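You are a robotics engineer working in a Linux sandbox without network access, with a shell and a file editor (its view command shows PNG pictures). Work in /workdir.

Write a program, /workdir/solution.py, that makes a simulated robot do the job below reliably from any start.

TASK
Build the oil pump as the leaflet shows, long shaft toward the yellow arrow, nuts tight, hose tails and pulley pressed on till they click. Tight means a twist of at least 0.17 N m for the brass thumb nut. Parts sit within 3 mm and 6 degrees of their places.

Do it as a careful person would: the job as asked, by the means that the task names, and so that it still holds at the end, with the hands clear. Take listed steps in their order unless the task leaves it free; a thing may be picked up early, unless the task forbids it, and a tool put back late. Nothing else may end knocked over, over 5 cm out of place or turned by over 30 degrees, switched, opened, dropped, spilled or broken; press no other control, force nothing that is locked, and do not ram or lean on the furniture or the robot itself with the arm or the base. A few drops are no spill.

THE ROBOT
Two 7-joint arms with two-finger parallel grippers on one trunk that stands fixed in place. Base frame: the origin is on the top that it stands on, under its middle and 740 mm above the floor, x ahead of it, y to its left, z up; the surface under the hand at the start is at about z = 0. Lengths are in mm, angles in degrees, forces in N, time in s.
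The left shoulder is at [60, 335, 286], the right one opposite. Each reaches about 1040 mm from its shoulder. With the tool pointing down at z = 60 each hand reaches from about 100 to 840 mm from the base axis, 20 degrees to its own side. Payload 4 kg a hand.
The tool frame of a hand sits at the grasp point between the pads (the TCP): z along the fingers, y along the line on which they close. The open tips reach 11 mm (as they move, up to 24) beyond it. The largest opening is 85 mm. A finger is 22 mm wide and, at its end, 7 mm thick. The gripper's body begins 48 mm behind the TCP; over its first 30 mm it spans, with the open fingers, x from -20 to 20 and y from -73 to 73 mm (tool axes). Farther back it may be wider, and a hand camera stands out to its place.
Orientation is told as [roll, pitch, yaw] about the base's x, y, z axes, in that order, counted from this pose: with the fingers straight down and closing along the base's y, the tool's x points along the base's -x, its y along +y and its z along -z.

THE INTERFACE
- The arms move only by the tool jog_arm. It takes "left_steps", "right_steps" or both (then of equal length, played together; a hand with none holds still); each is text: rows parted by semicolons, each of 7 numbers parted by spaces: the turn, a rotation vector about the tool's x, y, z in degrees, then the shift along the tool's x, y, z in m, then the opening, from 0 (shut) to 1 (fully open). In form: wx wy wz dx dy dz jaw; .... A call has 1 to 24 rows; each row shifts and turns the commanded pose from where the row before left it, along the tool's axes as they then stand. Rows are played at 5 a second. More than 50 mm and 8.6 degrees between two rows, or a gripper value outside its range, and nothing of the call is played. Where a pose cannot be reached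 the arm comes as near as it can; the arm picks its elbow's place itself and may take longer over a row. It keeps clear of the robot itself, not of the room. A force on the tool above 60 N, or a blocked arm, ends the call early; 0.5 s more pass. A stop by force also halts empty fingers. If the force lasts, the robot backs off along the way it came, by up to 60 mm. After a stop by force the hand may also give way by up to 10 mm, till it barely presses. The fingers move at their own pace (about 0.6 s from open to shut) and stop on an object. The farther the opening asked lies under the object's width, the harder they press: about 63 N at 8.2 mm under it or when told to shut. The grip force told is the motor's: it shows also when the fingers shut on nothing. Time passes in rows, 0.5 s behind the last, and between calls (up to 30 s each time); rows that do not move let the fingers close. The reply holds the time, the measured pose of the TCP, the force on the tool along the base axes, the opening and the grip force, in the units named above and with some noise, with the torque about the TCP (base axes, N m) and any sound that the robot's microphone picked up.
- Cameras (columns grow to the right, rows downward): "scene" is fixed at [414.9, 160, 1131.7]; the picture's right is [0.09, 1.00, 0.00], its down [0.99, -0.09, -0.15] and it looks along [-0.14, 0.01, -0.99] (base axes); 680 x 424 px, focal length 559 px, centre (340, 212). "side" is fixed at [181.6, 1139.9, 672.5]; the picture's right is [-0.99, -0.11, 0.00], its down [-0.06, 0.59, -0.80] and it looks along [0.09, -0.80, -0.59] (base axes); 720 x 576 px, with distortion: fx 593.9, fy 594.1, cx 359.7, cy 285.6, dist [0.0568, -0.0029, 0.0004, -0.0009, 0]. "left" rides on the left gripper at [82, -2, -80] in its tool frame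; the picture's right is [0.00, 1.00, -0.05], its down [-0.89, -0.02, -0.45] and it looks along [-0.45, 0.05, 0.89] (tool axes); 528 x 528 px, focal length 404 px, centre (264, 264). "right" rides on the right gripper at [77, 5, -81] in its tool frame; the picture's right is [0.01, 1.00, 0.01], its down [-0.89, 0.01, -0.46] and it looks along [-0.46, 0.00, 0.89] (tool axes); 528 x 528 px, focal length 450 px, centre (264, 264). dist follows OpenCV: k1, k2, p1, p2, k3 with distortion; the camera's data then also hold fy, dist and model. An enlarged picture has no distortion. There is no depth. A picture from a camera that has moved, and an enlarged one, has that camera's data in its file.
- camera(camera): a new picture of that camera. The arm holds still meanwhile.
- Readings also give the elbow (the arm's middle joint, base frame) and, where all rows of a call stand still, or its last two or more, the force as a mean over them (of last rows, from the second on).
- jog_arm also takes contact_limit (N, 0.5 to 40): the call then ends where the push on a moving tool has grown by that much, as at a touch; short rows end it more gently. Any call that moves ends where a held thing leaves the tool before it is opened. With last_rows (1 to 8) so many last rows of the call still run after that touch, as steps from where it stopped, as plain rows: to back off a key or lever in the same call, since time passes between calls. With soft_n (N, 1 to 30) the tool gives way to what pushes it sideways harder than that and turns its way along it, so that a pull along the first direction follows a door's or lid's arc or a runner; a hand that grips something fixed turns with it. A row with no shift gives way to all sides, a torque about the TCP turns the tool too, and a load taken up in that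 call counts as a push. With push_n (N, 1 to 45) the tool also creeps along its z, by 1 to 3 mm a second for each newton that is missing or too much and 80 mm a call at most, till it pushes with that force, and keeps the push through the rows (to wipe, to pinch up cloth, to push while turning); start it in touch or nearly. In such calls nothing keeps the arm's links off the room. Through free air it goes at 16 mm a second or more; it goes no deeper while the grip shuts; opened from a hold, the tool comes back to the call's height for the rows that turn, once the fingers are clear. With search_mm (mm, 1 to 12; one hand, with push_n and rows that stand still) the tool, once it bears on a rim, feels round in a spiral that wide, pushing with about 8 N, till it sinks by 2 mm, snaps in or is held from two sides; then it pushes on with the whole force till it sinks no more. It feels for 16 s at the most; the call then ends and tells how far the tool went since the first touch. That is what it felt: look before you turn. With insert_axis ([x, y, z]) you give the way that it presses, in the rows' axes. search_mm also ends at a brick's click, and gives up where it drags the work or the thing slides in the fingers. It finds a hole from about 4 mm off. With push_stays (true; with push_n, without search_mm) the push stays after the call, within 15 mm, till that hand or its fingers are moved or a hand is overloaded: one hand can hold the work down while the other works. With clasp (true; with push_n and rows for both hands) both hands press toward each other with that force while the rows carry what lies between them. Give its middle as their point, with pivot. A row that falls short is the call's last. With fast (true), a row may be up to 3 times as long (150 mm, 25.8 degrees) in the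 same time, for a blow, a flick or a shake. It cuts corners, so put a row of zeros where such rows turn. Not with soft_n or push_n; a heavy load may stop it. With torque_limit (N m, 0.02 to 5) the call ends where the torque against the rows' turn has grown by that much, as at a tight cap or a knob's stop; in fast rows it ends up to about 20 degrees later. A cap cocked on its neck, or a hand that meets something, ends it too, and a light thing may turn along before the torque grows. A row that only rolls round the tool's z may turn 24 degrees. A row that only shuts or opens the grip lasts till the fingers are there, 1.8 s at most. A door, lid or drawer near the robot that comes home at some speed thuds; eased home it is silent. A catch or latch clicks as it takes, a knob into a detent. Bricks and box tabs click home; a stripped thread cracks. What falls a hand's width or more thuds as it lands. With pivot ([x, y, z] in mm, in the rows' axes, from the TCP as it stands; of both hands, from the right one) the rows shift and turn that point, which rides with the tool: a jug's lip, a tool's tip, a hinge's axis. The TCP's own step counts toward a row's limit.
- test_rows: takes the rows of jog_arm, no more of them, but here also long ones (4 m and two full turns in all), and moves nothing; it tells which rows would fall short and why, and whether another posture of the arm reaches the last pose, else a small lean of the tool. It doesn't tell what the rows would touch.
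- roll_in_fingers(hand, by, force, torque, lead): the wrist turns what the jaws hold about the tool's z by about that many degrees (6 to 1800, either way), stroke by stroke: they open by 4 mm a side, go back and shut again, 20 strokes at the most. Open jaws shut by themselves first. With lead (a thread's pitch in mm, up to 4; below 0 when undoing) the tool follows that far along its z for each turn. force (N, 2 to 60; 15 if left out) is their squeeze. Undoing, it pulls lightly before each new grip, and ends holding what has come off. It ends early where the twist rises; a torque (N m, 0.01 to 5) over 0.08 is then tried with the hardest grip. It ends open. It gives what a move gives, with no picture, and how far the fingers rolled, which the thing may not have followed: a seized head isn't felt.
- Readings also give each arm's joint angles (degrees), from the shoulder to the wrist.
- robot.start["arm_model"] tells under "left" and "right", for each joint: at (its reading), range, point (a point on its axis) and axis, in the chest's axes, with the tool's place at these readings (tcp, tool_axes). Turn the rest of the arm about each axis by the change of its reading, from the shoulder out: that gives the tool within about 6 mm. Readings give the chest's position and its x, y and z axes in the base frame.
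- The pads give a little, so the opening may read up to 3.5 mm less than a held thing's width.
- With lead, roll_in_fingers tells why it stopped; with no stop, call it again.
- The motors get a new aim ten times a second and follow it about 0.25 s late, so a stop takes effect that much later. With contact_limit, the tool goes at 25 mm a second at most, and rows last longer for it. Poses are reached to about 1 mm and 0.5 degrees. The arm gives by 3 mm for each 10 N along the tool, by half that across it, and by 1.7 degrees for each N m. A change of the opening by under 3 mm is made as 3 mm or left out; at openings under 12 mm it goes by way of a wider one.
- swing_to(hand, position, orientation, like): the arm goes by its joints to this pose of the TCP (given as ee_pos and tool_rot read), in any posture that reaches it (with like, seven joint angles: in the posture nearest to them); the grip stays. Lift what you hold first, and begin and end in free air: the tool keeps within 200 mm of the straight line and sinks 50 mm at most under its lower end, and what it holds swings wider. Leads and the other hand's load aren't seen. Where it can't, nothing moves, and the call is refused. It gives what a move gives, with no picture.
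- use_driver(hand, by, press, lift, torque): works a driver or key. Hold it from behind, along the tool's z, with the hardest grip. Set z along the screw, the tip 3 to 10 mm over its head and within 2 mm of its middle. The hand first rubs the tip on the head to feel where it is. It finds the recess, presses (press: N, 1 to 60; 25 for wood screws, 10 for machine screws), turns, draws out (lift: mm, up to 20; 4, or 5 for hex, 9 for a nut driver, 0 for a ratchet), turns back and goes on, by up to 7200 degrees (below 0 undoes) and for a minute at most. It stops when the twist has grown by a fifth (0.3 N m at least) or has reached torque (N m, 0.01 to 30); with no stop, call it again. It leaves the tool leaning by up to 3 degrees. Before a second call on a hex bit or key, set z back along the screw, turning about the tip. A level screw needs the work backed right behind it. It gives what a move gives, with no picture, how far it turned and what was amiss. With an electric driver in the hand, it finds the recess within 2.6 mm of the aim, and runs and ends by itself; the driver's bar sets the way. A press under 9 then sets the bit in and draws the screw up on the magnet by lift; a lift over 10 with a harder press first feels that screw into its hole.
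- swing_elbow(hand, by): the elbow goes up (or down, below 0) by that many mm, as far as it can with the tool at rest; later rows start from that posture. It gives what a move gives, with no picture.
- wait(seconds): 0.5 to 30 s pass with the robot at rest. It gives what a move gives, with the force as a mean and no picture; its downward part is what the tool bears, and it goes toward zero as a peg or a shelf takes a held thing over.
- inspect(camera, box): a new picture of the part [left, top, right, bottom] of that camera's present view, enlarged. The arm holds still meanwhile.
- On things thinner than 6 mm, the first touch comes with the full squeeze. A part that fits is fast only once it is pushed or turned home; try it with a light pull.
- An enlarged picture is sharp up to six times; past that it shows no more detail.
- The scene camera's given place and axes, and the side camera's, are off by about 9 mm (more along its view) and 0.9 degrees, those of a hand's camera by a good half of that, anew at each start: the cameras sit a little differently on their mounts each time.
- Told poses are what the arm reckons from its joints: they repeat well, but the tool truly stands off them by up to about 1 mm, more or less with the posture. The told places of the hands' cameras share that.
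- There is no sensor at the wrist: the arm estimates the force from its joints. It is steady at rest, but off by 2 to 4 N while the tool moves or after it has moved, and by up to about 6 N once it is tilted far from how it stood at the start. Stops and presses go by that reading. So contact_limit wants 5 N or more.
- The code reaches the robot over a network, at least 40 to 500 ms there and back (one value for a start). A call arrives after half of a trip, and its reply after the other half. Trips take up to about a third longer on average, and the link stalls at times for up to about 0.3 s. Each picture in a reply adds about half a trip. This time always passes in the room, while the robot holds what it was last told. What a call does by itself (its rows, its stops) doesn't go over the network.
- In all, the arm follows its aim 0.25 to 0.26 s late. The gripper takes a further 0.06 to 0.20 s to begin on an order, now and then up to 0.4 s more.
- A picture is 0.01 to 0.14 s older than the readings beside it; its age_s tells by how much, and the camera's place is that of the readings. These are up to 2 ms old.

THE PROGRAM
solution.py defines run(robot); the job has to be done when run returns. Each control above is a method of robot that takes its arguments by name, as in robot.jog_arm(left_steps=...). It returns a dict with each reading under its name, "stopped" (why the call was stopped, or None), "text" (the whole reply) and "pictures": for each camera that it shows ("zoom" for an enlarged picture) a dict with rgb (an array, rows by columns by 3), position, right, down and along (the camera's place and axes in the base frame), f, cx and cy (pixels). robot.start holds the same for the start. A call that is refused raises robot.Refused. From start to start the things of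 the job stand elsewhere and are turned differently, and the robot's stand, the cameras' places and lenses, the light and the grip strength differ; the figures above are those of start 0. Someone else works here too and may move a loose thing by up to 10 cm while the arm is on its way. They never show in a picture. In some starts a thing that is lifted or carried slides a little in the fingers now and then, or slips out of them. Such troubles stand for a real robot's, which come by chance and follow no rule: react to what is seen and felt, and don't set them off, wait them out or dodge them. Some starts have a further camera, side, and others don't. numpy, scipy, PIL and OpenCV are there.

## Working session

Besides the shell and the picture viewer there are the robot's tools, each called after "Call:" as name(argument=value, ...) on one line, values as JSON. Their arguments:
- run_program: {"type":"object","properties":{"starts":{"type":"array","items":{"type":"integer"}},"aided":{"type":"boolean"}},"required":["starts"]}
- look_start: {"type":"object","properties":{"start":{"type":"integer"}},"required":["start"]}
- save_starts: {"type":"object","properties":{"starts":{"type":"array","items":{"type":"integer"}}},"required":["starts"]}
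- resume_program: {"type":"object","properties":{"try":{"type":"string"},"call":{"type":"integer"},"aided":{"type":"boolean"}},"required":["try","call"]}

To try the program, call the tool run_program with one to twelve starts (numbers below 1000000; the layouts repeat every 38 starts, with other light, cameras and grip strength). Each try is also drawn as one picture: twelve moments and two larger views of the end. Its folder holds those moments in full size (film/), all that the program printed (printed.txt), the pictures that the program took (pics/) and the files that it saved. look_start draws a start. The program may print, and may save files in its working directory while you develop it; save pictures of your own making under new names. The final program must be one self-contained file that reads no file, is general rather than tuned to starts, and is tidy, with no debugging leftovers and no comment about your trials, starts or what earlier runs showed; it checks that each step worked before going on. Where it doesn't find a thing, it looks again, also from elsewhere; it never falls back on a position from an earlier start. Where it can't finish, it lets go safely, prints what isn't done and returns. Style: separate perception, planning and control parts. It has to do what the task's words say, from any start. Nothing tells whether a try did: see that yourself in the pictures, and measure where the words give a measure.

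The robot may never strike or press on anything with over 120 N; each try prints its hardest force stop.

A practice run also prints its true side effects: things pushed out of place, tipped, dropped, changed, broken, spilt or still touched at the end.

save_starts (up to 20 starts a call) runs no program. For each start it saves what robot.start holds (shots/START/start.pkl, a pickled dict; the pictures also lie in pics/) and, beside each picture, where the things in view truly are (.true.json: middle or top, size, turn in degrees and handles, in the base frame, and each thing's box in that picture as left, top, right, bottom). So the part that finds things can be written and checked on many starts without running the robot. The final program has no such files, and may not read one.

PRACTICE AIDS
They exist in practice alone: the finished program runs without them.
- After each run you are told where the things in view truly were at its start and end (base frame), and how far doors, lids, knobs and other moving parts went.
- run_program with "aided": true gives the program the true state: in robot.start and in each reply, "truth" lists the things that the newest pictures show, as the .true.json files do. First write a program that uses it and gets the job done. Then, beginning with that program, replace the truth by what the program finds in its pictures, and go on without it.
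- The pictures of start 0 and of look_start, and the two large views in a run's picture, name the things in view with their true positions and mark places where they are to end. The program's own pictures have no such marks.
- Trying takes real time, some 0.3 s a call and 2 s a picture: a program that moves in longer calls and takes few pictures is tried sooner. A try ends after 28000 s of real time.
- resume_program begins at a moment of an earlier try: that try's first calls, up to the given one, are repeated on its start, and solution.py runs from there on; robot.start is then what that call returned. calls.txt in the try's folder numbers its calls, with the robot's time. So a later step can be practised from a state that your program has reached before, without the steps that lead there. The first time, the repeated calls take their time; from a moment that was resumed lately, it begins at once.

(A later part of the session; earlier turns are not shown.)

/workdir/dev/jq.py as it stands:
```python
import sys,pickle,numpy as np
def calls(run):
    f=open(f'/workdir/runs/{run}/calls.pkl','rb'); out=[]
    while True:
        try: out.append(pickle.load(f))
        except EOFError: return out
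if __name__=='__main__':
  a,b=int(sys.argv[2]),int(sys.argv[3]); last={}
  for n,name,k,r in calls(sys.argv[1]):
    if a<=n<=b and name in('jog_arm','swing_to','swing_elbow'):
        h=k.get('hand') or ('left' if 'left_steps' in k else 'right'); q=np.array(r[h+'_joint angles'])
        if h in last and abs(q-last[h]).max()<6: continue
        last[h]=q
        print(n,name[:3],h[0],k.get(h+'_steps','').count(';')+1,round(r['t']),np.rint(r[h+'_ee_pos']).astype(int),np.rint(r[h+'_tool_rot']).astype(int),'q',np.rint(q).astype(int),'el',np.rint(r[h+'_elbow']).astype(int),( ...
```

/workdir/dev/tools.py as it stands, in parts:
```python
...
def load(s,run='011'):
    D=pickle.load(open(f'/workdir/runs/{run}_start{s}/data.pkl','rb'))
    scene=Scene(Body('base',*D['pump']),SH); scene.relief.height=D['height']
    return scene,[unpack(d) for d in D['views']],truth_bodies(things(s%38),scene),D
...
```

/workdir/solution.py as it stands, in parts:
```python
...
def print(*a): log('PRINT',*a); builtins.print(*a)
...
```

```bash
cd /workdir && cat build.py && cat src/00_head.py src/10_shape.py src/15_parts.py
```

```text
import glob,sys
src=''.join(open(f).read() for f in sorted(glob.glob('/workdir/src/*.py')))
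src=src.rstrip()+'\n'
open('/workdir/core.py','w').write(src)
if len(sys.argv)>1:
    extra=''.join('\n\n'+open(f).read() for f in sys.argv[1:] if f!='final')
    open('/workdir/solution.py','w').write(src+extra)
"""Builds the gear oil pump of the leaflet with two arms.

Units are millimetres, degrees and newtons.  A pose is a 4 x 4 matrix.
Layout of the file: geometry, part models, perception, planning, control, the job.
"""
import contextlib
import copy
import functools
import itertools
from dataclasses import dataclass

import cv2
import numpy as np
from scipy import ndimage
from scipy.optimize import least_squares
from scipy.spatial.transform import Rotation

# ======================================================================================
# Geometry
# ======================================================================================

X, Y, Z = np.eye(3)
HANDS = ("left", "right")
TOOL_DOWN = np.diag([-1.0, 1.0, -1.0])


def rating(option):
    """The cost or merit at the head of a tuple."""
    return option[0]


def unit(v):
    v = np.asarray(v, float)
    return v / np.maximum(np.linalg.norm(v, axis=-1, keepdims=True), 1e-12)


def wrap(angle, period=360.0):
    return (angle + period / 2) % period - period / 2


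def heading(v):
    return np.degrees(np.arctan2(v[1], v[0]))


def level(angle):
    """The level unit vector(s) with this heading."""
    a = np.radians(angle)
    return np.stack([np.cos(a), np.sin(a), np.zeros_like(a)], axis=-1)


def angle_between(a, b):
    return np.degrees(np.arccos(np.clip(unit(a) @ unit(b), -1, 1)))


def turn(axis, angle=None):
    """Rotation matrix about an axis, or of a rotation vector given in degrees."""
    vector = np.asarray(axis, float) if angle is None else unit(axis) * angle
    return cv2.Rodrigues(np.radians(vector))[0]


def turn_vector(rotation):
    return Rotation.from_matrix(rotation).as_rotvec(degrees=True)


def turn_onto(a, b):
    """The shortest rotation that takes direction a to direction b."""
    axis = np.cross(a, b)
    if np.linalg.norm(axis) < 1e-9:
        axis = np.cross(a, X if abs(a[0]) < 0.9 else Y)
    return turn(axis, angle_between(a, b))


def leans(*tilts):
    """No rotation, and those that tip the vertical by these angles to eight sides."""
    return [np.eye(3)] + [turn(level(angle) * tilt) for tilt in tilts for angle in range(0, 360, 45)]


def pose(position=(0, 0, 0), rotation=None):
    result = np.eye(4)
    result[:3, 3] = position
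    if rotation is not None:
        result[:3, :3] = rotation
    return result


def inverse(frame):
    rotation = frame[:3, :3].T
    return pose(-rotation @ frame[:3, 3], rotation)


def apply(frame, points):
    return np.asarray(points, float) @ frame[:3, :3].T + frame[:3, 3]


def shifted(frame, offset):
    return pose(frame[:3, 3] + offset, frame[:3, :3])


def spun(tool, centre, angle):
    """A pose turned about the vertical through a point."""
    return pose(centre, turn(Z * angle)) @ shifted(tool, -centre)


def nudge(change):
    """The pose for three shifts and a rotation vector."""
    return pose(change[:3], turn(change[3:6]))


def gap(a, b):
    """Distance and angle between two poses."""
    cosine = (np.trace(a[:3, :3].T @ b[:3, :3]) - 1) / 2
    return np.linalg.norm(a[:3, 3] - b[:3, 3]), np.degrees(np.arccos(np.clip(cosine, -1, 1)))


def blend(a, b, share):
    rotation = a[:3, :3] @ turn(turn_vector(a[:3, :3].T @ b[:3, :3]) * share)
    return pose(a[:3, 3] + share * (b[:3, 3] - a[:3, 3]), rotation)


# ======================================================================================
# Models: convex solids and the edges that a camera sees on them
# ======================================================================================

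def circle(radius, z, at=(0, 0), count=None):
    count = count or int(np.clip(4 * radius, 16, 48))
    return level(np.arange(count) * 360 / count) * radius + (*at, z)


def rectangle(half_x, half_y, z, rounding=0.0):
    """Corners of a level rectangle, anticlockwise."""
    arc = np.linspace(0, 90, 5) if rounding else np.zeros(1)
    return np.vstack([level(90 * k + arc) * rounding + (sx * (half_x - rounding), sy * (half_y - rounding), z)
                      for k, (sx, sy) in enumerate(((1, 1), (-1, 1), (-1, -1), (1, -1)))])


class Shape:
    """A rigid thing in its own frame, at nominal size."""

    def __init__(self, spacing=1.5):
        self.spacing = spacing
        self.edges = np.zeros((0, 6))     # point and tangent
        self.cones = np.zeros((0, 5))     # axis x and y, height, radius, slope: round faces, for their outlines
        self.planes = np.zeros((0, 4))    # outward normal and offset, solid by solid
        self.firsts = []                  # each solid's first plane
        self.skin = np.zeros((0, 3))      # the solids' corners
        self.rims = []                    # each solid's first corner

    def ring(self, radius, z, at=(0, 0), keep=None):
        points = circle(radius, z, at)
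        rows = np.hstack([points, unit(np.cross(Z, points - (*at, z)))])
        self.edges = np.vstack([self.edges, rows if keep is None else rows[keep(points)]])

    def line(self, *corners):
        for a, b in itertools.pairwise(np.array(corners, float)):
            count = max(1, round(np.linalg.norm(b - a) / self.spacing))
            points = a + np.outer((np.arange(count) + 0.5) / count, b - a)
            self.edges = np.vstack([self.edges, np.hstack([points, np.tile(unit(b - a), (count, 1))])])

    def loop(self, corners):
        self.line(*corners, corners[0])

    def solid(self, lower, upper):
        """A convex solid between two level, anticlockwise polygons with parallel sides."""
        normals = unit(np.cross(np.roll(lower, -1, 0) - lower, upper - lower))
        sides = np.column_stack([normals, (normals * lower).sum(1)])
        self.firsts.append(len(self.planes))
        self.rims.append(len(self.skin))
        self.planes = np.vstack([self.planes, sides, (0, 0, -1, -lower[0, 2]), (0, 0, 1, upper[0, 2])])
        self.skin = np.vstack([self.skin, lower, upper])

    def prism(self, corners, top):
        self.solid(corners, corners * (1, 1, 0) + Z * top)

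    def revolve(self, profile, at=(0, 0), rings=True):
        """A turned body, from (radius, height) pairs in rising order."""
        for radius, z in profile if rings else ():
            self.ring(radius, z, at)
        for (r0, z0), (r1, z1) in itertools.pairwise(profile):
            if z1 > z0:
                self.solid(circle(r0, z0, at, 16), circle(r1, z1, at, 16))
                count = max(1, round((z1 - z0) / self.spacing))
                rows = [(*at, z0 + t * (z1 - z0), r0 + t * (r1 - r0), (r1 - r0) / (z1 - z0))
                        for t in (np.arange(count) + 0.5) / count]
                self.cones = np.vstack([self.cones, rows])

    def include(self, other, frame):
        """Adds another shape, standing upright at this pose."""
        rotation = frame[:3, :3].T
        normals = other.planes[:, :3] @ rotation
        self.firsts += [len(self.planes) + first for first in other.firsts]
        self.rims += [len(self.skin) + first for first in other.rims]
        self.planes = np.vstack([self.planes, np.column_stack([normals, other.planes[:, 3] + normals @ frame[:3, 3]])])
        self.edges = np.vstack([self.edges,
                                np.hstack([apply(frame, other.edges[:, :3]), other.edges[:, 3:] @ rotation])])
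        self.cones = np.vstack([self.cones, np.hstack([apply(frame, other.cones[:, :3]), other.cones[:, 3:]])])
        self.skin = np.vstack([self.skin, apply(frame, other.skin)])

    def outline(self, eye):
        """Rows of point and tangent: the edges and the round faces' outlines that show from the eye."""
        rows = [self.edges]
        centre, radius, slope = self.cones[:, :3], self.cones[:, 3], self.cones[:, 4]
        sight = eye - centre
        cosine = (radius + slope * sight[:, 2]) / np.maximum(np.hypot(sight[:, 0], sight[:, 1]), 1e-6)
        for side in (-1, 1):
            outward = level(heading(sight.T) + side * np.degrees(np.arccos(np.clip(cosine, -1, 1))))
            grazing = np.hstack([centre + outward * radius[:, None], unit(Z + outward * slope[:, None])])
            rows.append(grazing[abs(cosine) < 0.95])
        rows = np.vstack(rows)
        return rows[~self.hides(rows[:, :3], eye)]

    def hides(self, points, eye, grow=-0.08):
        """Which points have one of the solids, grown by so much, between them and the eye."""
        normals = self.planes[:, :3].T.astype(np.float32)
        room = (self.planes[:, 3] + grow).astype(np.float32) - points.astype(np.float32) @ normals
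        speed = (eye - points).astype(np.float32) @ normals + np.float32(1e-9)
        crossing = room / speed
        enter = np.maximum.reduceat(np.where(speed < 0, crossing, 0), self.firsts, axis=1)
        leave = np.minimum.reduceat(np.where(speed > 0, crossing, 1), self.firsts, axis=1)
        return (enter < leave).any(1)

    def distance(self, points):
        """A lower bound of each point's distance from the solids; negative inside."""
        beyond = points @ self.planes[:, :3].T - self.planes[:, 3]
        return np.maximum.reduceat(beyond, self.firsts, axis=1).min(1)

    def surface(self):
        """Points spread over the rims and edges, one to a cell of 3 mm."""
        points = np.vstack([self.skin, self.edges[:, :3]])
        return points[np.unique(np.rint(points / 3), axis=0, return_index=True)[1]]

    def middle(self):
        return (self.skin.min(0) + self.skin.max(0)) / 2

    def reach(self):
        return np.linalg.norm(self.skin - self.middle, axis=1).max()


@dataclass(eq=False)
class Body:
    """A shape somewhere in the world."""
    kind: str
    pose: np.ndarray
    scale: float = 1.0
    score: float = 0.0
    shape: Shape = None
    lead: float = 0.0         # how much better it suits the pictures than a thing of another kind

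    def __post_init__(self):
        self.shape = self.shape or SHAPES[self.kind]

    def at(self, new_pose):
        return Body(self.kind, new_pose, self.scale, self.score, self.shape)

    def world(self, points):
        return apply(self.pose, np.asarray(points, float) * self.scale)

    def local(self, points):
        return (np.asarray(points, float) - self.pose[:3, 3]) @ self.pose[:3, :3] / self.scale

    @property
    def middle(self):
        return self.world(self.shape.middle)

    @property
    def axis(self):
        return self.pose[:3, 2]

    @property
    def reach(self):
        return self.shape.reach * self.scale

    @property
    def skin(self):
        return self.world(self.shape.skin)

    def distance(self, points):
        return self.shape.distance(self.local(points)) * self.scale

    def clearance(self, other):
        return min(self.distance(other.world(other.shape.surface)).min(),
                   other.distance(self.world(self.shape.surface)).min())

    def hides(self, points, eye, grow=-0.08):
        return self.shape.hides(self.local(points), self.local(eye), grow)


# The pump's frame: origin in the middle of the base's top face, x toward the yellow arrow.
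# A loose part's frame: origin in the middle of its underside, z up as it sits in the pump.
SHAFTS = ((18, 0), (-18, 0))
DOWELS = ((52, 0), (-52, 0))
STUDS = ((50, 34), (-50, -34), (50, -34), (-50, 34))
PORTS = ((0, 32), (0, -32))
BASE_HEIGHT, PLATE_HEIGHT, STUD_TOP = 33.0, 6.0, 41.0
CASE_TOP, COVER_TOP, PORT_TOP = 20.0, 30.0, 33.0
GEARS, TOOTH_PITCH = ("long gear", "short gear"), 36.0
BLOCK_HEIGHT, BLOCK_SOCKET = 18.0, 13.0


def arrow_shape():
    shape, plate = Shape(4.0), PLATE_HEIGHT - BASE_HEIGHT
    corners = np.array([(67.6, 0, plate), (98.7, -18.5, plate), (98.7, 18.5, plate)])
    shape.prism(corners, plate + 1)
    shape.loop(corners + 1.8 * Z)
    return shape


def bolts_shape():
    """The base's studs, and the bolts that hold its plate down."""
    shape, plate = Shape(4.0), PLATE_HEIGHT - BASE_HEIGHT
    for at in STUDS:
        shape.revolve([(3, 0), (3, STUD_TOP - 1)], at, rings=False)
        shape.ring(2, STUD_TOP, at)
        bolt = np.sign(at) * (90, 43)
        shape.ring(8.55, plate + 2.8, bolt)
        shape.prism(circle(8.5, plate, bolt, 12), plate + 2.8)
        shape.prism(circle(6, plate, bolt, 12), plate + 7)
    return shape


def base_shape():
    shape, plate = Shape(4.0), PLATE_HEIGHT - BASE_HEIGHT
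    shape.prism(rectangle(105, 58, -BASE_HEIGHT), plate)
    shape.loop(rectangle(105, 58, plate))
    shape.prism(rectangle(61, 45, plate, 8), 0)
    shape.loop(rectangle(61.1, 45.1, 0, 8))
    for radius, places in ((10.15, SHAFTS), (5.05, DOWELS)):
        for at in places:
            shape.ring(radius, 0, at)
    shape.include(arrow_shape(), pose())
    shape.include(bolts_shape(), pose())
    return shape


def block_shape():
    shape = Shape(5.0)
    shape.prism(rectangle(115, 52, 0), BLOCK_HEIGHT)
    shape.loop(rectangle(115, 52, BLOCK_HEIGHT))
    shape.loop(rectangle(115, 52, 0))
    return shape


def turned_shape(profile, bore=None):
    shape = Shape()
    shape.revolve(profile)
    for _, z in (profile[0], profile[-1]) if bore else ():
        shape.ring(bore, z)
    return shape


def gear_shape(upper_shaft):
    shape, bottom, top = Shape(), 13.0, 32.85
    shape.revolve([(4.8, 0), (6, 1.2), (6, bottom)])
    shape.revolve([(13.6, bottom), (13.6, top)], rings=False)
    shape.revolve([(6, top)] + upper_shaft)
    face = np.array([(13.5, -1.58, 0), (17, -1.97, 0), (19.2, -1.32, 0), (21.14, 0, 0)])
    flank = np.array([(13.2, -2.33, 0), (17, -2.72, 0), (19.4, -2.07, 0), (21.6, -0.7, 0)])
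    face, flank = np.vstack([face, face[-2::-1] * (1, -1, 1)]), np.vstack([flank, flank[::-1] * (1, -1, 1)])
    for z in (bottom, top):
        shape.ring(13.6, z, keep=lambda p: abs(wrap(heading(p.T), TOOTH_PITCH)) > 10)
    for angle in np.arange(0, 360, TOOTH_PITCH):
        spin = turn(Z, angle).T
        shape.prism(flank @ spin + Z * (bottom + 1), top - 1)
        for z in (bottom, top):
            shape.line(*(face @ spin + Z * z))
        for corner in flank[3:5] @ spin:
            shape.line(corner + Z * (bottom + 1), corner + Z * (top - 1))
    return shape


def flange_shape(height):
    """The outline and the holes that the case and the cover share."""
    shape = Shape(4.0)
    shape.prism(rectangle(61, 45, 0, 8), height)
    for z in (0, height):
        shape.loop(rectangle(61, 45, z, 8))
        for radius, places in ((3.65, STUDS), (5.2, DOWELS)):
            for at in places:
                shape.ring(radius, z, at)
    return shape


def case_shape():
    shape = flange_shape(CASE_TOP)
    slot = np.array([(7.1, 21, 0), (7.1, 35.3, 0), (2.9, 39.2, 0), (-2.9, 39.2, 0), (-7.1, 35.3, 0), (-7.1, 21, 0)])
    for z, side in itertools.product((0, CASE_TOP), (1, -1)):
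        shape.ring(22.75, z, (18 * side, 0), keep=lambda p: p[:, 0] * side > 7.5)
        shape.line(*(slot * side + Z * z))
    return shape


def cover_shape():
    shape = flange_shape(10)
    for at in SHAFTS:
        shape.revolve([(12.9, 10), (12.9, 25), (12.1, 25.8)], at)
        shape.ring(6.4, 0, at)
    shape.ring(6.4, 25.8, SHAFTS[0])
    for at in PORTS:
        shape.revolve([(10.4, 10), (10.4, 12.6)], at)
        shape.ring(6.4, 13, at)
    return shape


def tail_shape():
    shape = Shape()
    shape.revolve([(4.2, 0), (5.5, 1.45), (5.5, 4.05), (5.5, 5.95), (5.5, 11)])
    hexagon = circle(17 / np.sqrt(3), 11, count=6) @ turn(Z, 30).T
    shape.prism(hexagon, 20)
    shape.loop(hexagon)
    shape.loop(hexagon + Z * 9)
    for corner in hexagon:
        shape.line(corner, corner + Z * 9)
    shape.revolve([(5.12, 20)] + [(r, z) for z in (24.9, 30.9, 36.9) for r in (5.12, 6.47)] + [(5.12, 42.4)])
    shape.ring(3.95, 42.4)
    return shape


SHAPES = {
    "base": base_shape(),
    "arrow": arrow_shape(),
    "bolts": bolts_shape(),
    "block": block_shape(),
    "bush": turned_shape([(9.2, 0), (10, 0.8), (10, 13.1), (9.2, 13.9)], bore=7.0),
    "dowel": turned_shape([(3.7, 0), (5, 1.3), (5, 40.7), (3.7, 42)]),
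    "case": case_shape(),
    "long gear": gear_shape([(6, 73.45), (5.55, 73.9), (4, 73.9), (4, 84.9), (2.9, 86)]),
    "short gear": gear_shape([(6, 44.7), (4.8, 45.9)]),
    "cover": cover_shape(),
    "nut": turned_shape([(7.25, 0), (7.8, 0.55), (7.8, 9.7), (12.5, 9.7), (12.5, 20.05), (11.65, 20.9)], bore=4.1),
    "hose tail": tail_shape(),
    "pulley": turned_shape([(24, 0), (24, 3), (17.5, 7), (17.5, 9), (24, 13), (24, 16)], bore=4.2),
}


@dataclass(frozen=True)
class Pinch:
    """A place to grip, in the part's frame.  The fingers stay on this side of the height `floor`."""
    point: tuple
    width: float
    floor: float
    across: tuple = None      # the closing direction; None on a round part
    most_tilt: float = 60.0
    shoulder: float = 0.0     # radius of what sticks out under the floor
    surcharge: float = 0.0


@dataclass(frozen=True)
class Part:
    name: str
    period: float             # turn about its axis after which it is the same; 0 if round
    reversible: bool          # the same upside down
    pinches: tuple
    places: tuple             # where it goes in the pump
    home: float               # height of its underside when it is seated
    mouth: float              # and when it first meets what guides it
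    crowns: tuple             # points on its top to press on, in its own frame
    fit: str                  # "loose", "tight", "snap" or "thread"

    @property
    def release(self):
        """The height down to which the fingers can take it."""
        return max(self.home, 1 - self.pinches[0].floor)


def end_to_end(length):
    """The pinch for a part that lies where the fingers cannot get beside it."""
    return Pinch((0, 0, length / 2), length, -np.inf, (0, 0, 1), 45, surcharge=50)


GEAR_TEETH = Pinch((0, 0, 23), 43, -np.inf, surcharge=50)
CASE_WALLS = tuple([Pinch((x, y, 12), 25.1, 4, (0, 1, 0), 15) for x in (18, -18) for y in (32.45, -32.45)]
                   + [Pinch((x, 0, 12), 23.1, 4, (1, 0, 0), 15) for x in (49.45, -49.45)])

# In the leaflet's order.
PARTS = {
    "bush": Part("bronze bush", 0, True,
                 (Pinch((0, 0, 11.5), 20, 7), Pinch((0, 0, 11), 20, 1.5, surcharge=90), end_to_end(13.9)),
                 SHAFTS, -13.9, 0, ((0, 0, 13.9),), "tight"),
    "dowel": Part("dowel pin", 0, True, (Pinch((0, 0, 34), 10, 16), end_to_end(42)),
                  DOWELS, -14, 0, ((0, 0, 42),), "tight"),
    "case": Part("gear case", 180, True, CASE_WALLS,
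                 ((0, 0),), 0, STUD_TOP, ((20, 32, 20), (-20, -32, 20)), "loose"),
    "long gear": Part("long shaft gear", TOOTH_PITCH, False,
                      (Pinch((0, 0, 48), 12, 37, shoulder=22), Pinch((0, 0, 64), 12, 37, shoulder=22, surcharge=10),
                       GEAR_TEETH),
                      SHAFTS[:1], -13, CASE_TOP - 13, ((0, 0, 86),), "loose"),
    "short gear": Part("short shaft gear", TOOTH_PITCH, True,
                       (Pinch((0, 0, 41), 12, 34.5, shoulder=22), GEAR_TEETH, end_to_end(45.9)),
                       SHAFTS[1:], -13, CASE_TOP - 13, ((0, 0, 45.9),), "loose"),
    "cover": Part("pump cover", 360, False,
                  (Pinch((0, 0, 19), 61.8, 12, (1, 0, 0), 45, 45),
                   Pinch((-18, 0, 20), 25.8, 14, (0, 1, 0), 30, 60, 40)),
                  ((0, 0),), CASE_TOP, 73, ((-18, 0, 25.8),), "loose"),
    "nut": Part("brass thumb nut", 0, False,
                (Pinch((0, 0, 16), 25, 9), Pinch((0, 0, 3), 15.6, 8.5, shoulder=12.5, surcharge=15), end_to_end(20.9)),
                STUDS, COVER_TOP, STUD_TOP, ((0, 0, 20.9),), "thread"),
    "hose tail": Part("hose tail", 60, False,
                      (Pinch((0, 0, 34), 12.9, 21, shoulder=10),
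                       Pinch((0, 0, 15.5), 18.5, -np.inf, most_tilt=40, surcharge=30),
                       Pinch((0, 0, 3.5), 18.5, -np.inf, most_tilt=10, surcharge=60), end_to_end(42.4)),
                      PORTS, PORT_TOP - 11, PORT_TOP, ((0, 0, 42.4),), "snap"),
    "pulley": Part("belt pulley", 0, False, (Pinch((0, 0, 8), 48, 1), end_to_end(16)),
                   SHAFTS[:1], 61, 73, ((0, 0, 16),), "snap"),
}

# The tilts at which things come to rest.
USUAL_TILTS = dict.fromkeys(["block", *PARTS], (0,)) | {"hose tail": (96,)}
ODD_TILTS = {"bush": (90,), "dowel": (90,), "long gear": (40, 90, 108), "short gear": (40, 90), "cover": (180,),
             "nut": (63, 90, 180), "hose tail": (0, 72, 180), "pulley": (90, 180)}

WIDEST = 85.0
PAD_HALF, PAD_CORNER = 11.0, 4.0


def fingertip(opening):
    """How far the fingertips reach beyond the TCP: they swing on parallel links."""
    return np.sqrt(57.15 ** 2 - (opening / 2 - 4.9) ** 2) - 32


@functools.cache
def gripper_shape(opening, whole):
    """The fingers and their links in the tool frame; the whole hand has its body and cameras too."""
    shape, tip, inner = Shape(6.0), fingertip(opening), opening / 2
    boxes = []
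    if whole:
        shape.solid(rectangle(20, max(66, inner + 34), tip - 86), rectangle(20, inner + 34, tip - 50))
        shape.loop(rectangle(20, inner + 34, tip - 50))
        boxes = [(0, 0, 20, max(66, inner + 34), -95, tip - 86), (0, 0, 42, 42, -200, -80), (-44, 0, 12, 17, -126, -82),
                 (82, 0, 22, 21, -120, -74), (40, 0, 40, 45, -180, -130)]
    for side in (1, -1):
        for half, thick, low, high in ((PAD_HALF, 7, 0, 6.5), (PAD_HALF, 13.5, 6.5, 40), (14, 32, 40, 60)):
            boxes.append((0, side * (inner + thick / 2), half, thick / 2, tip - high, tip - low))
    for x, y, half_x, half_y, back, front in boxes:
        shape.prism(rectangle(half_x, half_y, back) + (x, y, 0), front)
        shape.loop(rectangle(half_x, half_y, front) + (x, y, 0))
    return shape


def gripper(tool, opening, whole=True):
    return Body("gripper", tool, shape=gripper_shape(round(opening), whole))


def pads_shape(opening):
    """The edges of the finger pads that a hand's own camera sees."""
    shape, tip = Shape(0.7), fingertip(opening)
    for side in (1, -1):
        face, rubber, back = side * (opening / 2 + np.array([0, 1.55, 6.6]))
        shape.prism(rectangle(PAD_HALF, 3.3, tip - 38) + Y * (face + back) / 2, tip - PAD_CORNER)
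        for x, y in ((PAD_HALF, face), (PAD_HALF, rubber), (PAD_HALF, back), (-PAD_HALF, face)):
            shape.line((x, y, tip - 34), (x, y, tip - 5))
        shape.line((10.28, face, tip - 1.71), (10.28, back, tip - 1.71))
        shape.line((PAD_HALF, back, tip - 38), (PAD_HALF, face, tip - 38), (-PAD_HALF, face, tip - 38))
    return shape


def mast():
    """The foot and the pole of the robot's camera mast."""
    foot, pole = Shape(), Shape(10.0)
    foot.revolve([(54, -12), (54, 6), (49, 6), (49, 55), (35, 62), (35, 84)])
    foot.prism(rectangle(96, 26, 84) - 28 * X, 110)
    foot.loop(rectangle(96, 26, 110) - 28 * X)
    pole.solid(circle(20, 110, (-12, 0), 8), circle(20, 850, (-160, 0), 8))
    pole.line((8, 0, 110), (-140, 0, 850))
    return [Body("robot", pose(), shape=shape) for shape in (foot, pole)]


def column(shoulder):
    """The part of an arm that stands still."""
    shape = Shape()
    shape.prism(rectangle(52, 52, -12), 3)
    shape.revolve([(48, 3), (48, 60), (48, 120), (50, 180), (62, 240), (62, 335)])
    return Body("robot", pose(shoulder * (1, 1, 0)), shape=shape)
```

```bash
cd /workdir && cat src/60_arm.py src/70_cell.py
```

```text
# ======================================================================================
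# Control
# ======================================================================================

class Setback(Exception):
    """A step did not work out and has to be tried anew."""


class Dropped(Setback):
    """The part has left the fingers."""

    def __init__(self, body):
        super().__init__(f"the {PARTS[body.kind].name} slipped out of the fingers")
        self.body = body


@dataclass
class Load:
    """A part in the fingers."""
    body: Body                # in the tool's frame, as the camera sees it
    bias: np.ndarray          # from there to where it truly is
    width: float

    @property
    def pose(self):
        return self.body.pose @ self.bias


class Arm:
    """One arm with its gripper and camera."""

    def __init__(self, robot, hand):
        self.robot, self.hand = robot, hand
        self.kinematics = Kinematics(robot.start, hand)
        self.jaw, self.load = WIDEST, None
        self.clicked = False      # whether the part in work was heard to click
        self._read(robot.start)
        self.aim = self.pose      # the commanded pose, from which the tool hangs as on a spring
        self.correction = np.eye(4)
        self.lens = View(robot.start["pictures"][hand])
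        self.mount = inverse(self.pose) @ self.lens.told
        self.lens.usable = ~self.lens.cover([self.fingers()], 4)
        self.pump_pose = None     # where this arm reckons the pump to be
        self.shunned = []         # tool poses that did not work

    def _read(self, reply):
        rotation = Rotation.from_euler("xyz", reply[f"{self.hand}_tool_rot"], degrees=True).as_matrix()
        self.pose = pose(reply[f"{self.hand}_ee_pos"], rotation @ TOOL_DOWN)
        self.joints = np.array(reply[f"{self.hand}_joint angles"], float)
        self.force = np.array(reply[f"{self.hand}_force"], float)
        self.opening = float(reply[f"{self.hand}_opening"])
        self.stopped = reply["stopped"]
        self.clicked |= any(sound in reply["text"].partition("heard:")[2] for sound in ("snap", "click"))

    def call(self, control, path=(), **arguments):
        """Gives an order that moves the aim along a path, and notices if the part in the fingers gets lost."""
        self._read(getattr(self.robot, control)(**arguments))
        if self.stopped:
            self.aim = nearest_on(path, self.pose) if "line" in self.stopped else self.pose
            if gap(self.aim, self.pose)[0] > 2 + np.linalg.norm(self.force) / 3:
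                self.aim = self.pose
        elif path:
            self.aim = path[-1]
        if self.load and self.opening < self.load.width - 2.5:
            load, self.load = self.load, None
            self.grip(0)
            if self.opening < 3:
                raise Dropped(load.body.at(self.pose @ load.pose))
            self.load = Load(load.body, load.bias, self.opening)

    def play(self, poses, **options):
        """Aims at one tool pose after the other, one to a row.  Tells whether all rows were played."""
        for k in range(0, len(poses), 24):
            path, rows = [self.aim] + poses[k:k + 24], []
            for a, b in itertools.pairwise(path):
                step = inverse(a) @ b
                numbers = (*turn_vector(step[:3, :3]), *step[:3, 3] / 1000, self.jaw / WIDEST)
                rows.append(" ".join(f"{number:.6f}" for number in numbers))
            self.call("jog_arm", path, **{f"{self.hand}_steps": "; ".join(rows)}, **options)
            if self.stopped or max(gap(self.pose, self.aim)) > 15:
                return False
        return True

    def reckon(self):
        """In free air the tool is at its aim but for a little play; this keeps the two from drifting apart."""
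        self.aim = blend(self.aim, self.pose, 0.4 if max(gap(self.aim, self.pose)) < 1.5 else 1.0)

    def move(self, goal, step=ROW_MM):
        self.play(straight(self.aim, goal, step) + [goal])
        self.reckon()

    def approach(self, goal, step, force):
        """Moves toward a pose until a touch of this force.  Tells whether it got there."""
        return self.play(straight(self.aim, goal, step), contact_limit=force) and gap(self.pose, goal)[0] < 2.5

    def rest(self):
        self.call("wait", seconds=0.5)

    def swing(self, goal, posture, splits=2):
        """Goes to a pose joint by joint, in halves if need be; this sets the elbow upright.  Tells whether it could."""
        angles = Rotation.from_matrix(goal[:3, :3] @ TOOL_DOWN).as_euler("xyz", degrees=True)
        try:
            self.call("swing_to", [self.aim, goal], hand=self.hand, position=goal[:3, 3].round(2).tolist(),
                      orientation=angles.round(2).tolist(), like=posture.round(1).tolist())
        except self.robot.Refused:
            self.stopped, between = None, (self.joints + posture) / 2
            halfway = raised(self.kinematics.forward(between)[0], min(goal[2, 3], self.pose[2, 3]))
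            stages = (self.kinematics.within_reach(halfway), between), (goal, posture)
            return splits > 0 and all(self.swing(*stage, splits - 1) for stage in stages)
        return not self.stopped

    def travel(self, route):
        """Follows a route: by rows, or by swings if rows would tip the elbow over.  Tells whether it arrived."""
        goal, height = route.goal, route.height
        path = transit(self.kinematics, self.joints, self.aim, goal, height, route.tuck)
        if not self.kinematics.keeps_elbow_up(self.joints, path):
            height += 40
            if self.pose[2, 3] < height - 5:
                self.play(ascent(self.kinematics, self.pose, height))
            for stage in swing_stages(self.kinematics, self.joints, path, height):
                if not self.swing(*stage):
                    break
            if self.stopped:
                return False
            far = gap(self.pose, self.kinematics.within_reach(raised(goal, height)))[0] > 100
            path = transit(self.kinematics, self.joints, self.aim, goal, height, route.tuck * far)
        arrived = self.play(unhurried(self.kinematics, self.joints, self.aim, path) + [goal])
        self.reckon()
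        if arrived and max(gap(self.aim, goal)) > 2:
            self.move(goal, 12)
        return gap(self.pose, goal)[0] < 5

    def grip(self, opening):
        self.jaw = float(np.clip(opening, 0, WIDEST))
        self.play([self.aim])

    def rise(self, distance):
        self.move(shifted(self.pose, distance * Z), 20)

    def relax(self):
        """Takes all force off the tool."""
        if max(gap(self.aim, self.pose)) > 1:
            self.play(straight(self.aim, self.pose, 8))

    def wiggle(self, centre, radius, swing):
        """Bears down lightly while the tool circles, and swings to and fro about a point."""
        start = shifted(self.aim, Z * (self.pose[2, 3] - self.aim[2, 3]))
        tools = [shifted(spun(start, centre, swing * np.sin(2 * phase)), radius * np.sin(phase) * level(344 * phase))
                 for phase in np.linspace(0, np.pi, 24)]
        self.play([bearing_down(self.kinematics, tool, 3) for tool in tools])
        self.relax()

    def press(self, force, done):
        """Presses straight down ever harder, up to this force, until `done()`; then eases off."""
        self.relax()
        start, idle, trim = self.pose, self.force, np.zeros(3)
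        for _ in range(20):
            push, moved = self.force - idle, (self.pose - start)[:3, 3]
            if done() or push[2] > force or np.linalg.norm(self.force) > 52:
                break
            trim += (0.4 * (push - np.clip(push, -1, 1)) - 0.5 * moved) * (1, 1, 0)
            lead = self.pose[2, 3] - self.aim[2, 3] + min(4.0, 1.2 + (force - push[2]) / 3)
            self.play([bearing_down(self.kinematics, shifted(start, trim + moved * Z), lead)] * 2)
        self.relax()

    def roll(self, angle, step=ROW_DEGREES, **options):
        """Turns the tool about its own axis.  Tells whether it got all the way."""
        angles = np.linspace(0, angle, 1 + int(np.ceil(abs(angle) / step)))[1:]
        return self.play([self.aim @ pose(rotation=turn(Z * part)) for part in angles], **options)

    def fingers(self):
        return gripper(self.pose, self.opening, whole=False)

    def held(self):
        return self.load.body.at(self.pose @ self.load.pose)

    def let_go(self):
        """Opens the fingers, and lifts them clear of the part."""
        top = self.held().skin[:, 2].max()
        self.relax()
        self.load = None
        self.grip(self.opening + 8)
        self.rise(max(45, top + 15 - self.fingers().skin[:, 2].min()))

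    def look(self, point=None, radius=None):
        """A new view from the hand: the whole picture, or enlarged round a point."""
        if point is None:
            return View(self.robot.camera(camera=self.hand)["pictures"][self.hand], self.correction)
        lens = self.lens.seen_from(self.pose @ self.mount @ self.correction)
        size = min(lens.usable.shape)
        half = int(np.clip(radius * lens.pixels_per_mm(point), size / 12, size / 2))
        u, v = np.clip(lens.project(point), half, size - half).astype(int).tolist()
        return self._enlarged([u - half, v - half, u + half, v + half])

    def close_up(self, point, radius):
        """An enlarged view round a point, with the fingers marked as of no use."""
        view = self.look(point, radius)
        view.usable &= ~view.cover([self.fingers()])
        return view

    def look_sharply(self):
        """The whole picture at twice the detail."""
        size = min(self.lens.usable.shape)
        side = size * 6 // 11
        corners = itertools.product((0, size - side), repeat=2)
        tiles = [self._enlarged([u, v, u + side, v + side]) for u, v in corners]
        return stitched(self.look(), tiles)

    def _enlarged(self, box):
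        return View(self.robot.inspect(camera=self.hand, box=box)["pictures"]["zoom"], self.correction)

    def spheres(self):
        return self.kinematics.spheres(self.joints)

    def distrust(self, tool):
        """The cost of a pose near which things have gone wrong."""
        return 40 * sum(d < 20 and a < 35 for d, a in (gap(tool, shunned) for shunned in self.shunned))

    def reluctance(self, tool):
        """The cost of bringing this hand to a pose from where it is."""
        return self.distrust(tool) + abs(self.kinematics.posture(tool) - self.joints).max() / 40


class Workcell:
    """Both arms and what they know of the bench: moving about, and looking for things."""

    def __init__(self, robot):
        self.robot = robot
        self.arms = {hand: Arm(robot, hand) for hand in HANDS}
        self.scene = None
        self.last_used = None

    @property
    def ready_arms(self):
        return [arm for arm in self.arms.values() if arm.pump_pose is not None]

    def other(self, arm):
        return next(other for other in self.arms.values() if other is not arm)

    def go(self, arm, goal, above_bench=150.0):
        """Brings a hand to a pose in free air, after the other arm has made way."""
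        scene, idle = self.scene, self.other(arm)
        route = plan_route(scene, arm, goal, scene.bench + above_bench)
        if idle is self.last_used or arm_gap(swept_spheres(idle.kinematics, [idle.joints]), route.spheres) < 50:
            retreat = plan_parking(scene, idle, route.spheres)
            if arm_gap(retreat.spheres, swept_spheres(arm.kinematics, [arm.joints])) < 25:
                arm.travel(plan_parking(scene, arm, retreat.spheres))
                route = plan_route(scene, arm, goal, scene.bench + above_bench)
                retreat = plan_parking(scene, idle, route.spheres)
            idle.travel(retreat)
        self.last_used = arm
        if arm.pump_pose is not None:
            scene.anchor(arm.pump_pose)
        if not arm.travel(route):
            arm.shunned.append(goal)
            raise Setback(f"the {arm.hand} hand did not get where it was sent")

    def without_robot(self, view, arm=None, margin=8):
        """The view with the arms, and the fingers of the hand that took it, marked as of no use."""
        for each in self.arms.values():
            centres, radii = each.spheres()
            view.hide_spheres(centres[:UPPER_ARM + 3] if each is arm else centres, radii + margin)
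        if arm:
            view.usable &= ~view.cover([arm.fingers()], margin / 2)
        return view

    def get_ready(self):
        """Finds the pump's base and lets each hand measure it."""
        pictures = self.robot.start["pictures"]
        for attempt in range(3):
            if not self.ready_arms:
                if attempt:
                    pictures = {name: self.robot.camera(camera=name)["pictures"][name] for name in pictures}
                self.find_pump(pictures)
            for arm in sorted(self.arms.values(), key=lambda arm: gap(arm.pose, self.scene.pump.pose)[0]):
                if arm not in self.ready_arms:
                    with contextlib.suppress(Setback):
                        self.calibrate(arm, 105 - 25 * attempt)
        if not self.ready_arms:
            raise Setback("the pump's base could not be measured")

    def find_pump(self, pictures):
        views = {name: self.without_robot(View(picture), self.arms.get(name), 12) for name, picture in pictures.items()}
        evidence = [View(picture) for picture in pictures.values()]
        score, x, y, yaw = spot_pump(evidence)
        for arm, swing in itertools.product(self.arms.values(), (1, -2)):
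            if score > 0.14:
                break
            rotation = turn(X * (-25 if arm.hand == "left" else 25) * swing) @ arm.pose[:3, :3]
            arm.move(pose(arm.pose[:3, 3], rotation))
            evidence.append(arm.look())
            score, x, y, yaw = spot_pump(evidence)
        if score == 0:
            raise Setback("the pump's base was not found")
        shoulders = [arm.kinematics.shoulder for arm in self.arms.values()]
        self.scene = scene = Scene(Body("base", pose((x, y, 28), turn(Z * yaw)), 0.96), shoulders)
        for name in sorted(views, key=lambda name: (name in HANDS, name)):
            bare, top = bare_bench(views[name], scene.relief.likely_bench(scene.bench))
            scene.relief.widen(views[name], top, scene.bench)
            scene.relief.carve(views[name], bare, scene.bench, 8 if name in HANDS else 20)
        scene.relief.lower([scene.pump.middle, 0 * X] + shoulders, (150, 130, 130, 130), (0, 0, 0, 0))
        for arm in self.arms.values():
            centres, radii = arm.spheres()
            scene.relief.lower(centres, radii + 20, centres[:, 2] - radii - 20)

    def calibrate(self, arm, spin):
        """Measures the base, by sight and touch, together with the seat of this hand's camera."""
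        scene = self.scene
        left, middle, right = calibration_poses(scene, arm.kinematics, spin)
        arm.jaw, views, pad_views = 30.0, [], []
        for tool in sorted([left, right], key=arm.reluctance) + [middle]:
            self.go(arm, tool, 160)
            arm.grip(arm.jaw)
            views.append(self.without_robot(arm.look(scene.pump.middle, 90), arm))
            pads = Body("pads", arm.pose, shape=pads_shape(arm.opening))
            pad_views.append((arm.look(pads.middle, 32), pads))
        results = [(*calibrate(views, scene.pump, *pair, 15), pair) for pair in pad_views]
        base, correction, pair = max(results, key=lambda result: result[0].score)
        if base.score < 0.5:
            raise Setback("the pump's base was not recognised")
        scene.pump, arm.correction, arm.jaw = base, correction, 8.0
        _, tool = plan_touch(scene, arm, base.world([(0, 24, 0), (0, -24, 0)]), arm.jaw)
        if tool is not None:
            self.go(arm, shifted(tool, 60 * Z), 100)
            arm.move(shifted(tool, 7 * Z), 20)
            if not arm.approach(shifted(tool, -8 * Z), 1.5, 6):
                arm.press(6, lambda: arm.pose[2, 3] < tool[2, 3] - 8)
                felt = base.at(shifted(base.pose, Z * (arm.pose[2, 3] - tool[2, 3])))
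                result = calibrate(views, felt, *pair, 0.01)
                if result[0].score > base.score - 0.15:
                    scene.pump, arm.correction = result
            arm.rise(60)
        arm.pump_pose = scene.pump.pose

    def watch(self, arm):
        """Takes a sharp view from where the hand is, and brings the scene up to date with it."""
        scene = self.scene
        arm.rest()
        view = self.without_robot(arm.look_sharply(), arm, 4)
        bare, top = bare_bench(view, scene.relief.likely_bench(scene.bench))
        if bare.any():
            Finder(view, bare, scene).update()
        known = view.cover([scene.pump] + scene.loose, 12) & view.usable
        if not scene.fitted:
            scene.relief.widen(view, top, scene.bench)
        joined = ndimage.binary_propagation(top, mask=bare)      # a translucent can looks like a piece of bench
        scene.relief.carve(view, joined | known, scene.bench, 2)
        return view

    def search(self, centre, spread, kinds, most_views):
        """Looks over the bench, first near a centre, until all parts of these kinds are known."""
        scene, grid = self.scene, self.scene.relief.grid
        points = grid.points(scene.bench)
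        away = np.linalg.norm((points - centre)[..., :2], axis=-1)
        interest = np.exp(-away / spread) + 0.01 * np.exp(-away / 500)
        for count in range(most_views):
            if all(map(scene.knows_all, kinds)):
                break
            low = morph(scene.relief.height < 100, cv2.MORPH_DILATE, 3)
            weights = interest * np.where(low, 1.0, 0.1) * morph(scene.relief.bench, cv2.MORPH_DILATE, 8)
            target = points[np.unravel_index(ndimage.gaussian_filter(weights, 10).argmax(), grid.shape)]
            options, distance = [], min(490, 280 + spread + 60 * count)
            for arm in self.ready_arms:
                cost, route = plan_vantage(scene, arm, target, distance, points[::3, ::3].reshape(-1, 3),
                                           weights[::3, ::3].ravel())
                options.append((cost - 8 * (arm is self.last_used), arm, route))
            cost, arm, route = min(options, key=rating)
            interest[np.linalg.norm(points - target, axis=-1) < 130] *= 0.4
            if cost < 100:
                arm.jaw = WIDEST
                arm.shunned.append(route.goal)
                with contextlib.suppress(Setback):
                    self.go(arm, route.goal, LOOK_OUT)
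                view = self.watch(arm)
                view.usable = morph(view.usable, cv2.MORPH_ERODE, 25)
                interest[view.shows(view.project(points), 60) & (unit(view.eye - points)[..., 2] > 0.65)] *= 0.08
```

```bash
cd /workdir && python3 build.py final && cp solution.py final_a.py && awk 'length>120' solution.py | wc -l; grep -nE "open\(|pickle|truth|import os|import sys|TODO|debug|start [0-9]|trial|earlier" solution.py; python3 -m pyflakes solution.py 2>&1 | head; grep -n "print(" solution.py; grep -nE "^# =====" -A1 solution.py | grep -v "=====" | grep -v "^--"; python3 - <<'E'
import ast,re
s=open('/workdir/solution.py').read(); t=ast.parse(s)
names=[n.name for n in ast.walk(t) if isinstance(n,(ast.FunctionDef,ast.ClassDef))]+[x.id for n in t.body if isinstance(n,ast.Assign) for tt in n.targets for x in ast.walk(tt) if isinstance(x,ast.Name)]
print([n for n in names if len(re.findall(r'\b%s\b'%n,s))<2])
E
grep -n "#" solution.py | grep -v "=====" | cut -c1-200 | sed 's/^\([0-9]*\):.*#/\1 #/' | tr '\n' '|'
```

```text
0
939:        def travel(trial):
941:                                   for (body, view), m in zip(arrange(trial), matches) if m])
python3.13: No module named pyflakes
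2675:                print(f"Trying again: {setback}.")
2893:        print("The oil pump is built.")
2895:        print(f"Stopped: {trouble}. Not fitted: {', '.join(job.unfinished())}.")
19-# Geometry
21-
121-# Models: convex solids and the edges that a camera sees on them
123-
578-# Perception
580-
1414-# Planning
1416-
2105-# Control
2107-
2483-# The job
2485-
['run', '__post_init__']
19 # Geometry|121 # Models: convex solids and the edges that a camera sees on them|141 # point and tangent|142 # axis x and y, height, radius, slope: round faces, for their outlines|143 # outward normal and offset, solid by solid|144 # each solid's first plane|145 # the solids' corners|146 # each solid's first corner|249 # how much better it suits the pictures than a thing of another kind|290 # The pump's frame: origin in the middle of the base's top face, x toward the yellow arrow.|291 # A loose part's frame: origin in the middle of its underside, z up as it sits in the pump.|443 # the closing direction; None on a round part|445 # radius of what sticks out under the floor|452 # turn about its axis after which it is the same; 0 if round|453 # the same upside down|455 # where it goes in the pump|456 # height of its underside when it is seated|457 # and when it first meets what guides it|458 # points on its top to press on, in its own frame|459 # "loose", "tight", "snap" or "thread"|476 # In the leaflet's order.|508 # The tilts at which things come to rest.|578 # Perception|665 # keeps two at a time|791 # paper is lighter and bluer|799 # this high means a wall, or unknown|800 # of things that stand on the bench|1001 # their middle, in the tool's frame|1254 # of the patch of material that gives one away|1255 # of the material in that patch|1256 # other things of that colour|1278 # the leaflet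, the floor, a wall|1414 # Planning|1417 # an arm's spheres up to these cover its column, and its upper arm and elbow|1528 # a joint that has to turn faster lags, and the elbow strays|1529 # how far behind a grasp the hand stops to look|1530 # the least height above the bench at which it travels while it searches|1624 # kinds of which one may have fallen over|1625 # places where a part was expected and not got|1626 # (kind, place): pose in the pump's nominal frame|1719 # what the arm sweeps on the way|1720 # the most that it meets there|1954 # the tool's pose when it grips|1957 # whether it leads to the part's seat|1978 # of the fingers against the part's axis|2105 # Control|2123 # in the tool's frame, as the camera sees it|2124 # from there to where it truly is|2139 # whether the part in work was heard to click|2141 # the commanded pose, from which the tool hangs as on a spring|2146 # where this arm reckons the pump to be|2147 # tool poses that did not work|2449 # a translucent can looks like a piece of bench|2483 # The job|2486 # for each part|2488 # turns, and the twist then asked: weak pads may slip before the higher one|2496 # kind: where one went missing|
```

```bash
cd /workdir; cat dev/audit.py; cat truthlib.py
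```

```text
from jq import *
import re
for run in sys.argv[1:]:
    C=calls(run); odd=[]; nuts=[]; cur=''; q3=0; Fm=0; snaps=0
    L=open(f'/workdir/runs/{run}/log.txt').read()
    marks={int(a):b for a,b in re.findall(r'#(\d+) ===== (\w+)',L)}
    for n,name,k,r in C:
        if n-1 in marks and cur: nuts.append(cur); cur=''
        if name not in('jog_arm','swing_to'): continue
        h=k.get('hand') or ('left' if 'left_steps' in k else 'right'); s=r['stopped'] or ''
        F=np.linalg.norm(r[h+'_force']); M=np.linalg.norm(r[h+'_moment']); Fm=max(Fm,F); q3=max(q3,abs(r[h+'_joint angles'][2])); snaps+='snap' in r['text'].partition('heard:')[2]
        R=np.array([[float(x) for x in w.split()] for w in k[h+'_steps'].split(';')]) if name=='jog_arm' else np.ones((9,7))
        if 'torque_limit' in k:
            slow=abs(R[0,2])<2.1; cur+=('T%.2f'%k['torque_limit'] if s else 'x') if slow else 's' if s else '.'
        elif s and 'as was asked' not in s: odd.append((n,s[:70]))
        if 'out of reach' in r['text']: odd.append((n,r['text'].split('out of reach')[1][35:130].split('\n')[0]))
        if np.abs(R[:,3:6]).sum()>0.03 and 'contact_limit' not in k and len(R)!=24 and (F>7.5 or M>1.0): odd.append((n,'F%.0f M%.1f'%(F,M)))
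        for w in ('crack','lean','block'):
            if w in r['text']: odd.append((n,w))
    print(run,'calls',n,'Fmax %.0f q3 %.0f snaps %d'%(Fm,q3,snaps),'nuts',nuts)
    print('   odd',odd)
    print('  ',' | '.join(re.sub(r'\s+',' ',x) for x in re.findall(r'#\d+ (?:REFUSED.{0,40}|lowered False.*|PRINT Try.*|PRINT Stop.*|HOOK|put down)',L)).replace('PRINT Trying again: the ',''))
    print('   felt',re.findall(r'felt rise (-?\d+\.?\d?)',L),'low',[(int(a),b,float(c)) for a,b,c in re.findall(r'#(\d+) (held True|seated|recognise|pump).*score (.*)',L) if float(c)<.42])
import json,glob,pickle
def things(s):
    out=[]
    for f in sorted(glob.glob(f'/workdir/shots/{s}/pics/*.true.json')):
        for t in json.load(open(f))['things']:
            if not any(o['name']==t['name'] and o.get('centre')==t.get('centre') for o in out): out.append(t)
    return sorted(out,key=lambda t:t['name'])
def start(s): return pickle.load(open(f'/workdir/shots/{s}/start.pkl','rb'))
```

```bash
cd /workdir && python3 - <<'E'
import json,glob,cv2,numpy as np
from collections import Counter
C=Counter(); out=[]
for f in glob.glob('shots/*/pics/*.true.json'):
    for t in json.load(open(f))['things']:
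        C[t['name']]+=1
        if 'leaf' in t['name'] or 'sheet' in t['name']:
            b=t.get('box'); 
            if b: out.append(((b[2]-b[0])*(b[3]-b[1]),f,b,t))
print(C)
out.sort(key=lambda o:-o[0]); print([(o[0],o[1]) for o in out[:20]]); print(out[0][3] if out else None)
E
ls pics | head; ls v
```

```text
Counter({'brass thumb nut': 1600, 'bronze bush': 800, 'dowel pin': 800, 'hose tail': 800, 'gear case': 400, 'pump cover': 400, 'long shaft gear': 400, 'short shaft gear': 400, 'belt pulley': 400, 'oil pump leaflet': 300, 'jerrycan cap': 48, 'parts block': 48, 'small jerrycan': 4})
[(231264, 'shots/21/pics/000_left.true.json'), (223872, 'shots/59/pics/000_left.true.json'), (219030, 'shots/58/pics/000_left.true.json'), (214368, 'shots/55/pics/000_left.true.json'), (202104, 'shots/74/pics/000_left.true.json'), (196560, 'shots/81/pics/000_left.true.json'), (196416, 'shots/17/pics/000_left.true.json'), (196328, 'shots/95/pics/000_right.true.json'), (195608, 'shots/93/pics/000_left.true.json'), (182376, 'shots/96/pics/000_left.true.json'), (180544, 'shots/7/pics/000_right.true.json'), (176958, 'shots/61/pics/000_left.true.json'), (175890, 'shots/43/pics/000_left.true.json'), (167376, 'shots/37/pics/000_left.true.json'), (164736, 'shots/54/pics/000_right.true.json'), (163930, 'shots/57/pics/000_right.true.json'), (163275, 'shots/19/pics/000_right.true.json'), (163215, 'shots/92/pics/000_right.true.json'), (159600, 'shots/15/pics/000_right.true.json'), (155115, 'shots/83/pics/000_right.true.json')]
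{'name': 'oil pump leaflet', 'centre': [623.0, 71.0, 123.0], 'size': [400.0, 183.0, 253.0], 'yaw': -108.0, 'tilt': 0, 'foot_top_z': [-3.0, 249.0], 'box': [0, 90, 528, 528]}
a.png
b.png
c.png
s_006_start24.png
s_006_start3.png
s_006_start34.png
scenes0.png
scenes1.png
scenes2.png
scenes3.png
```

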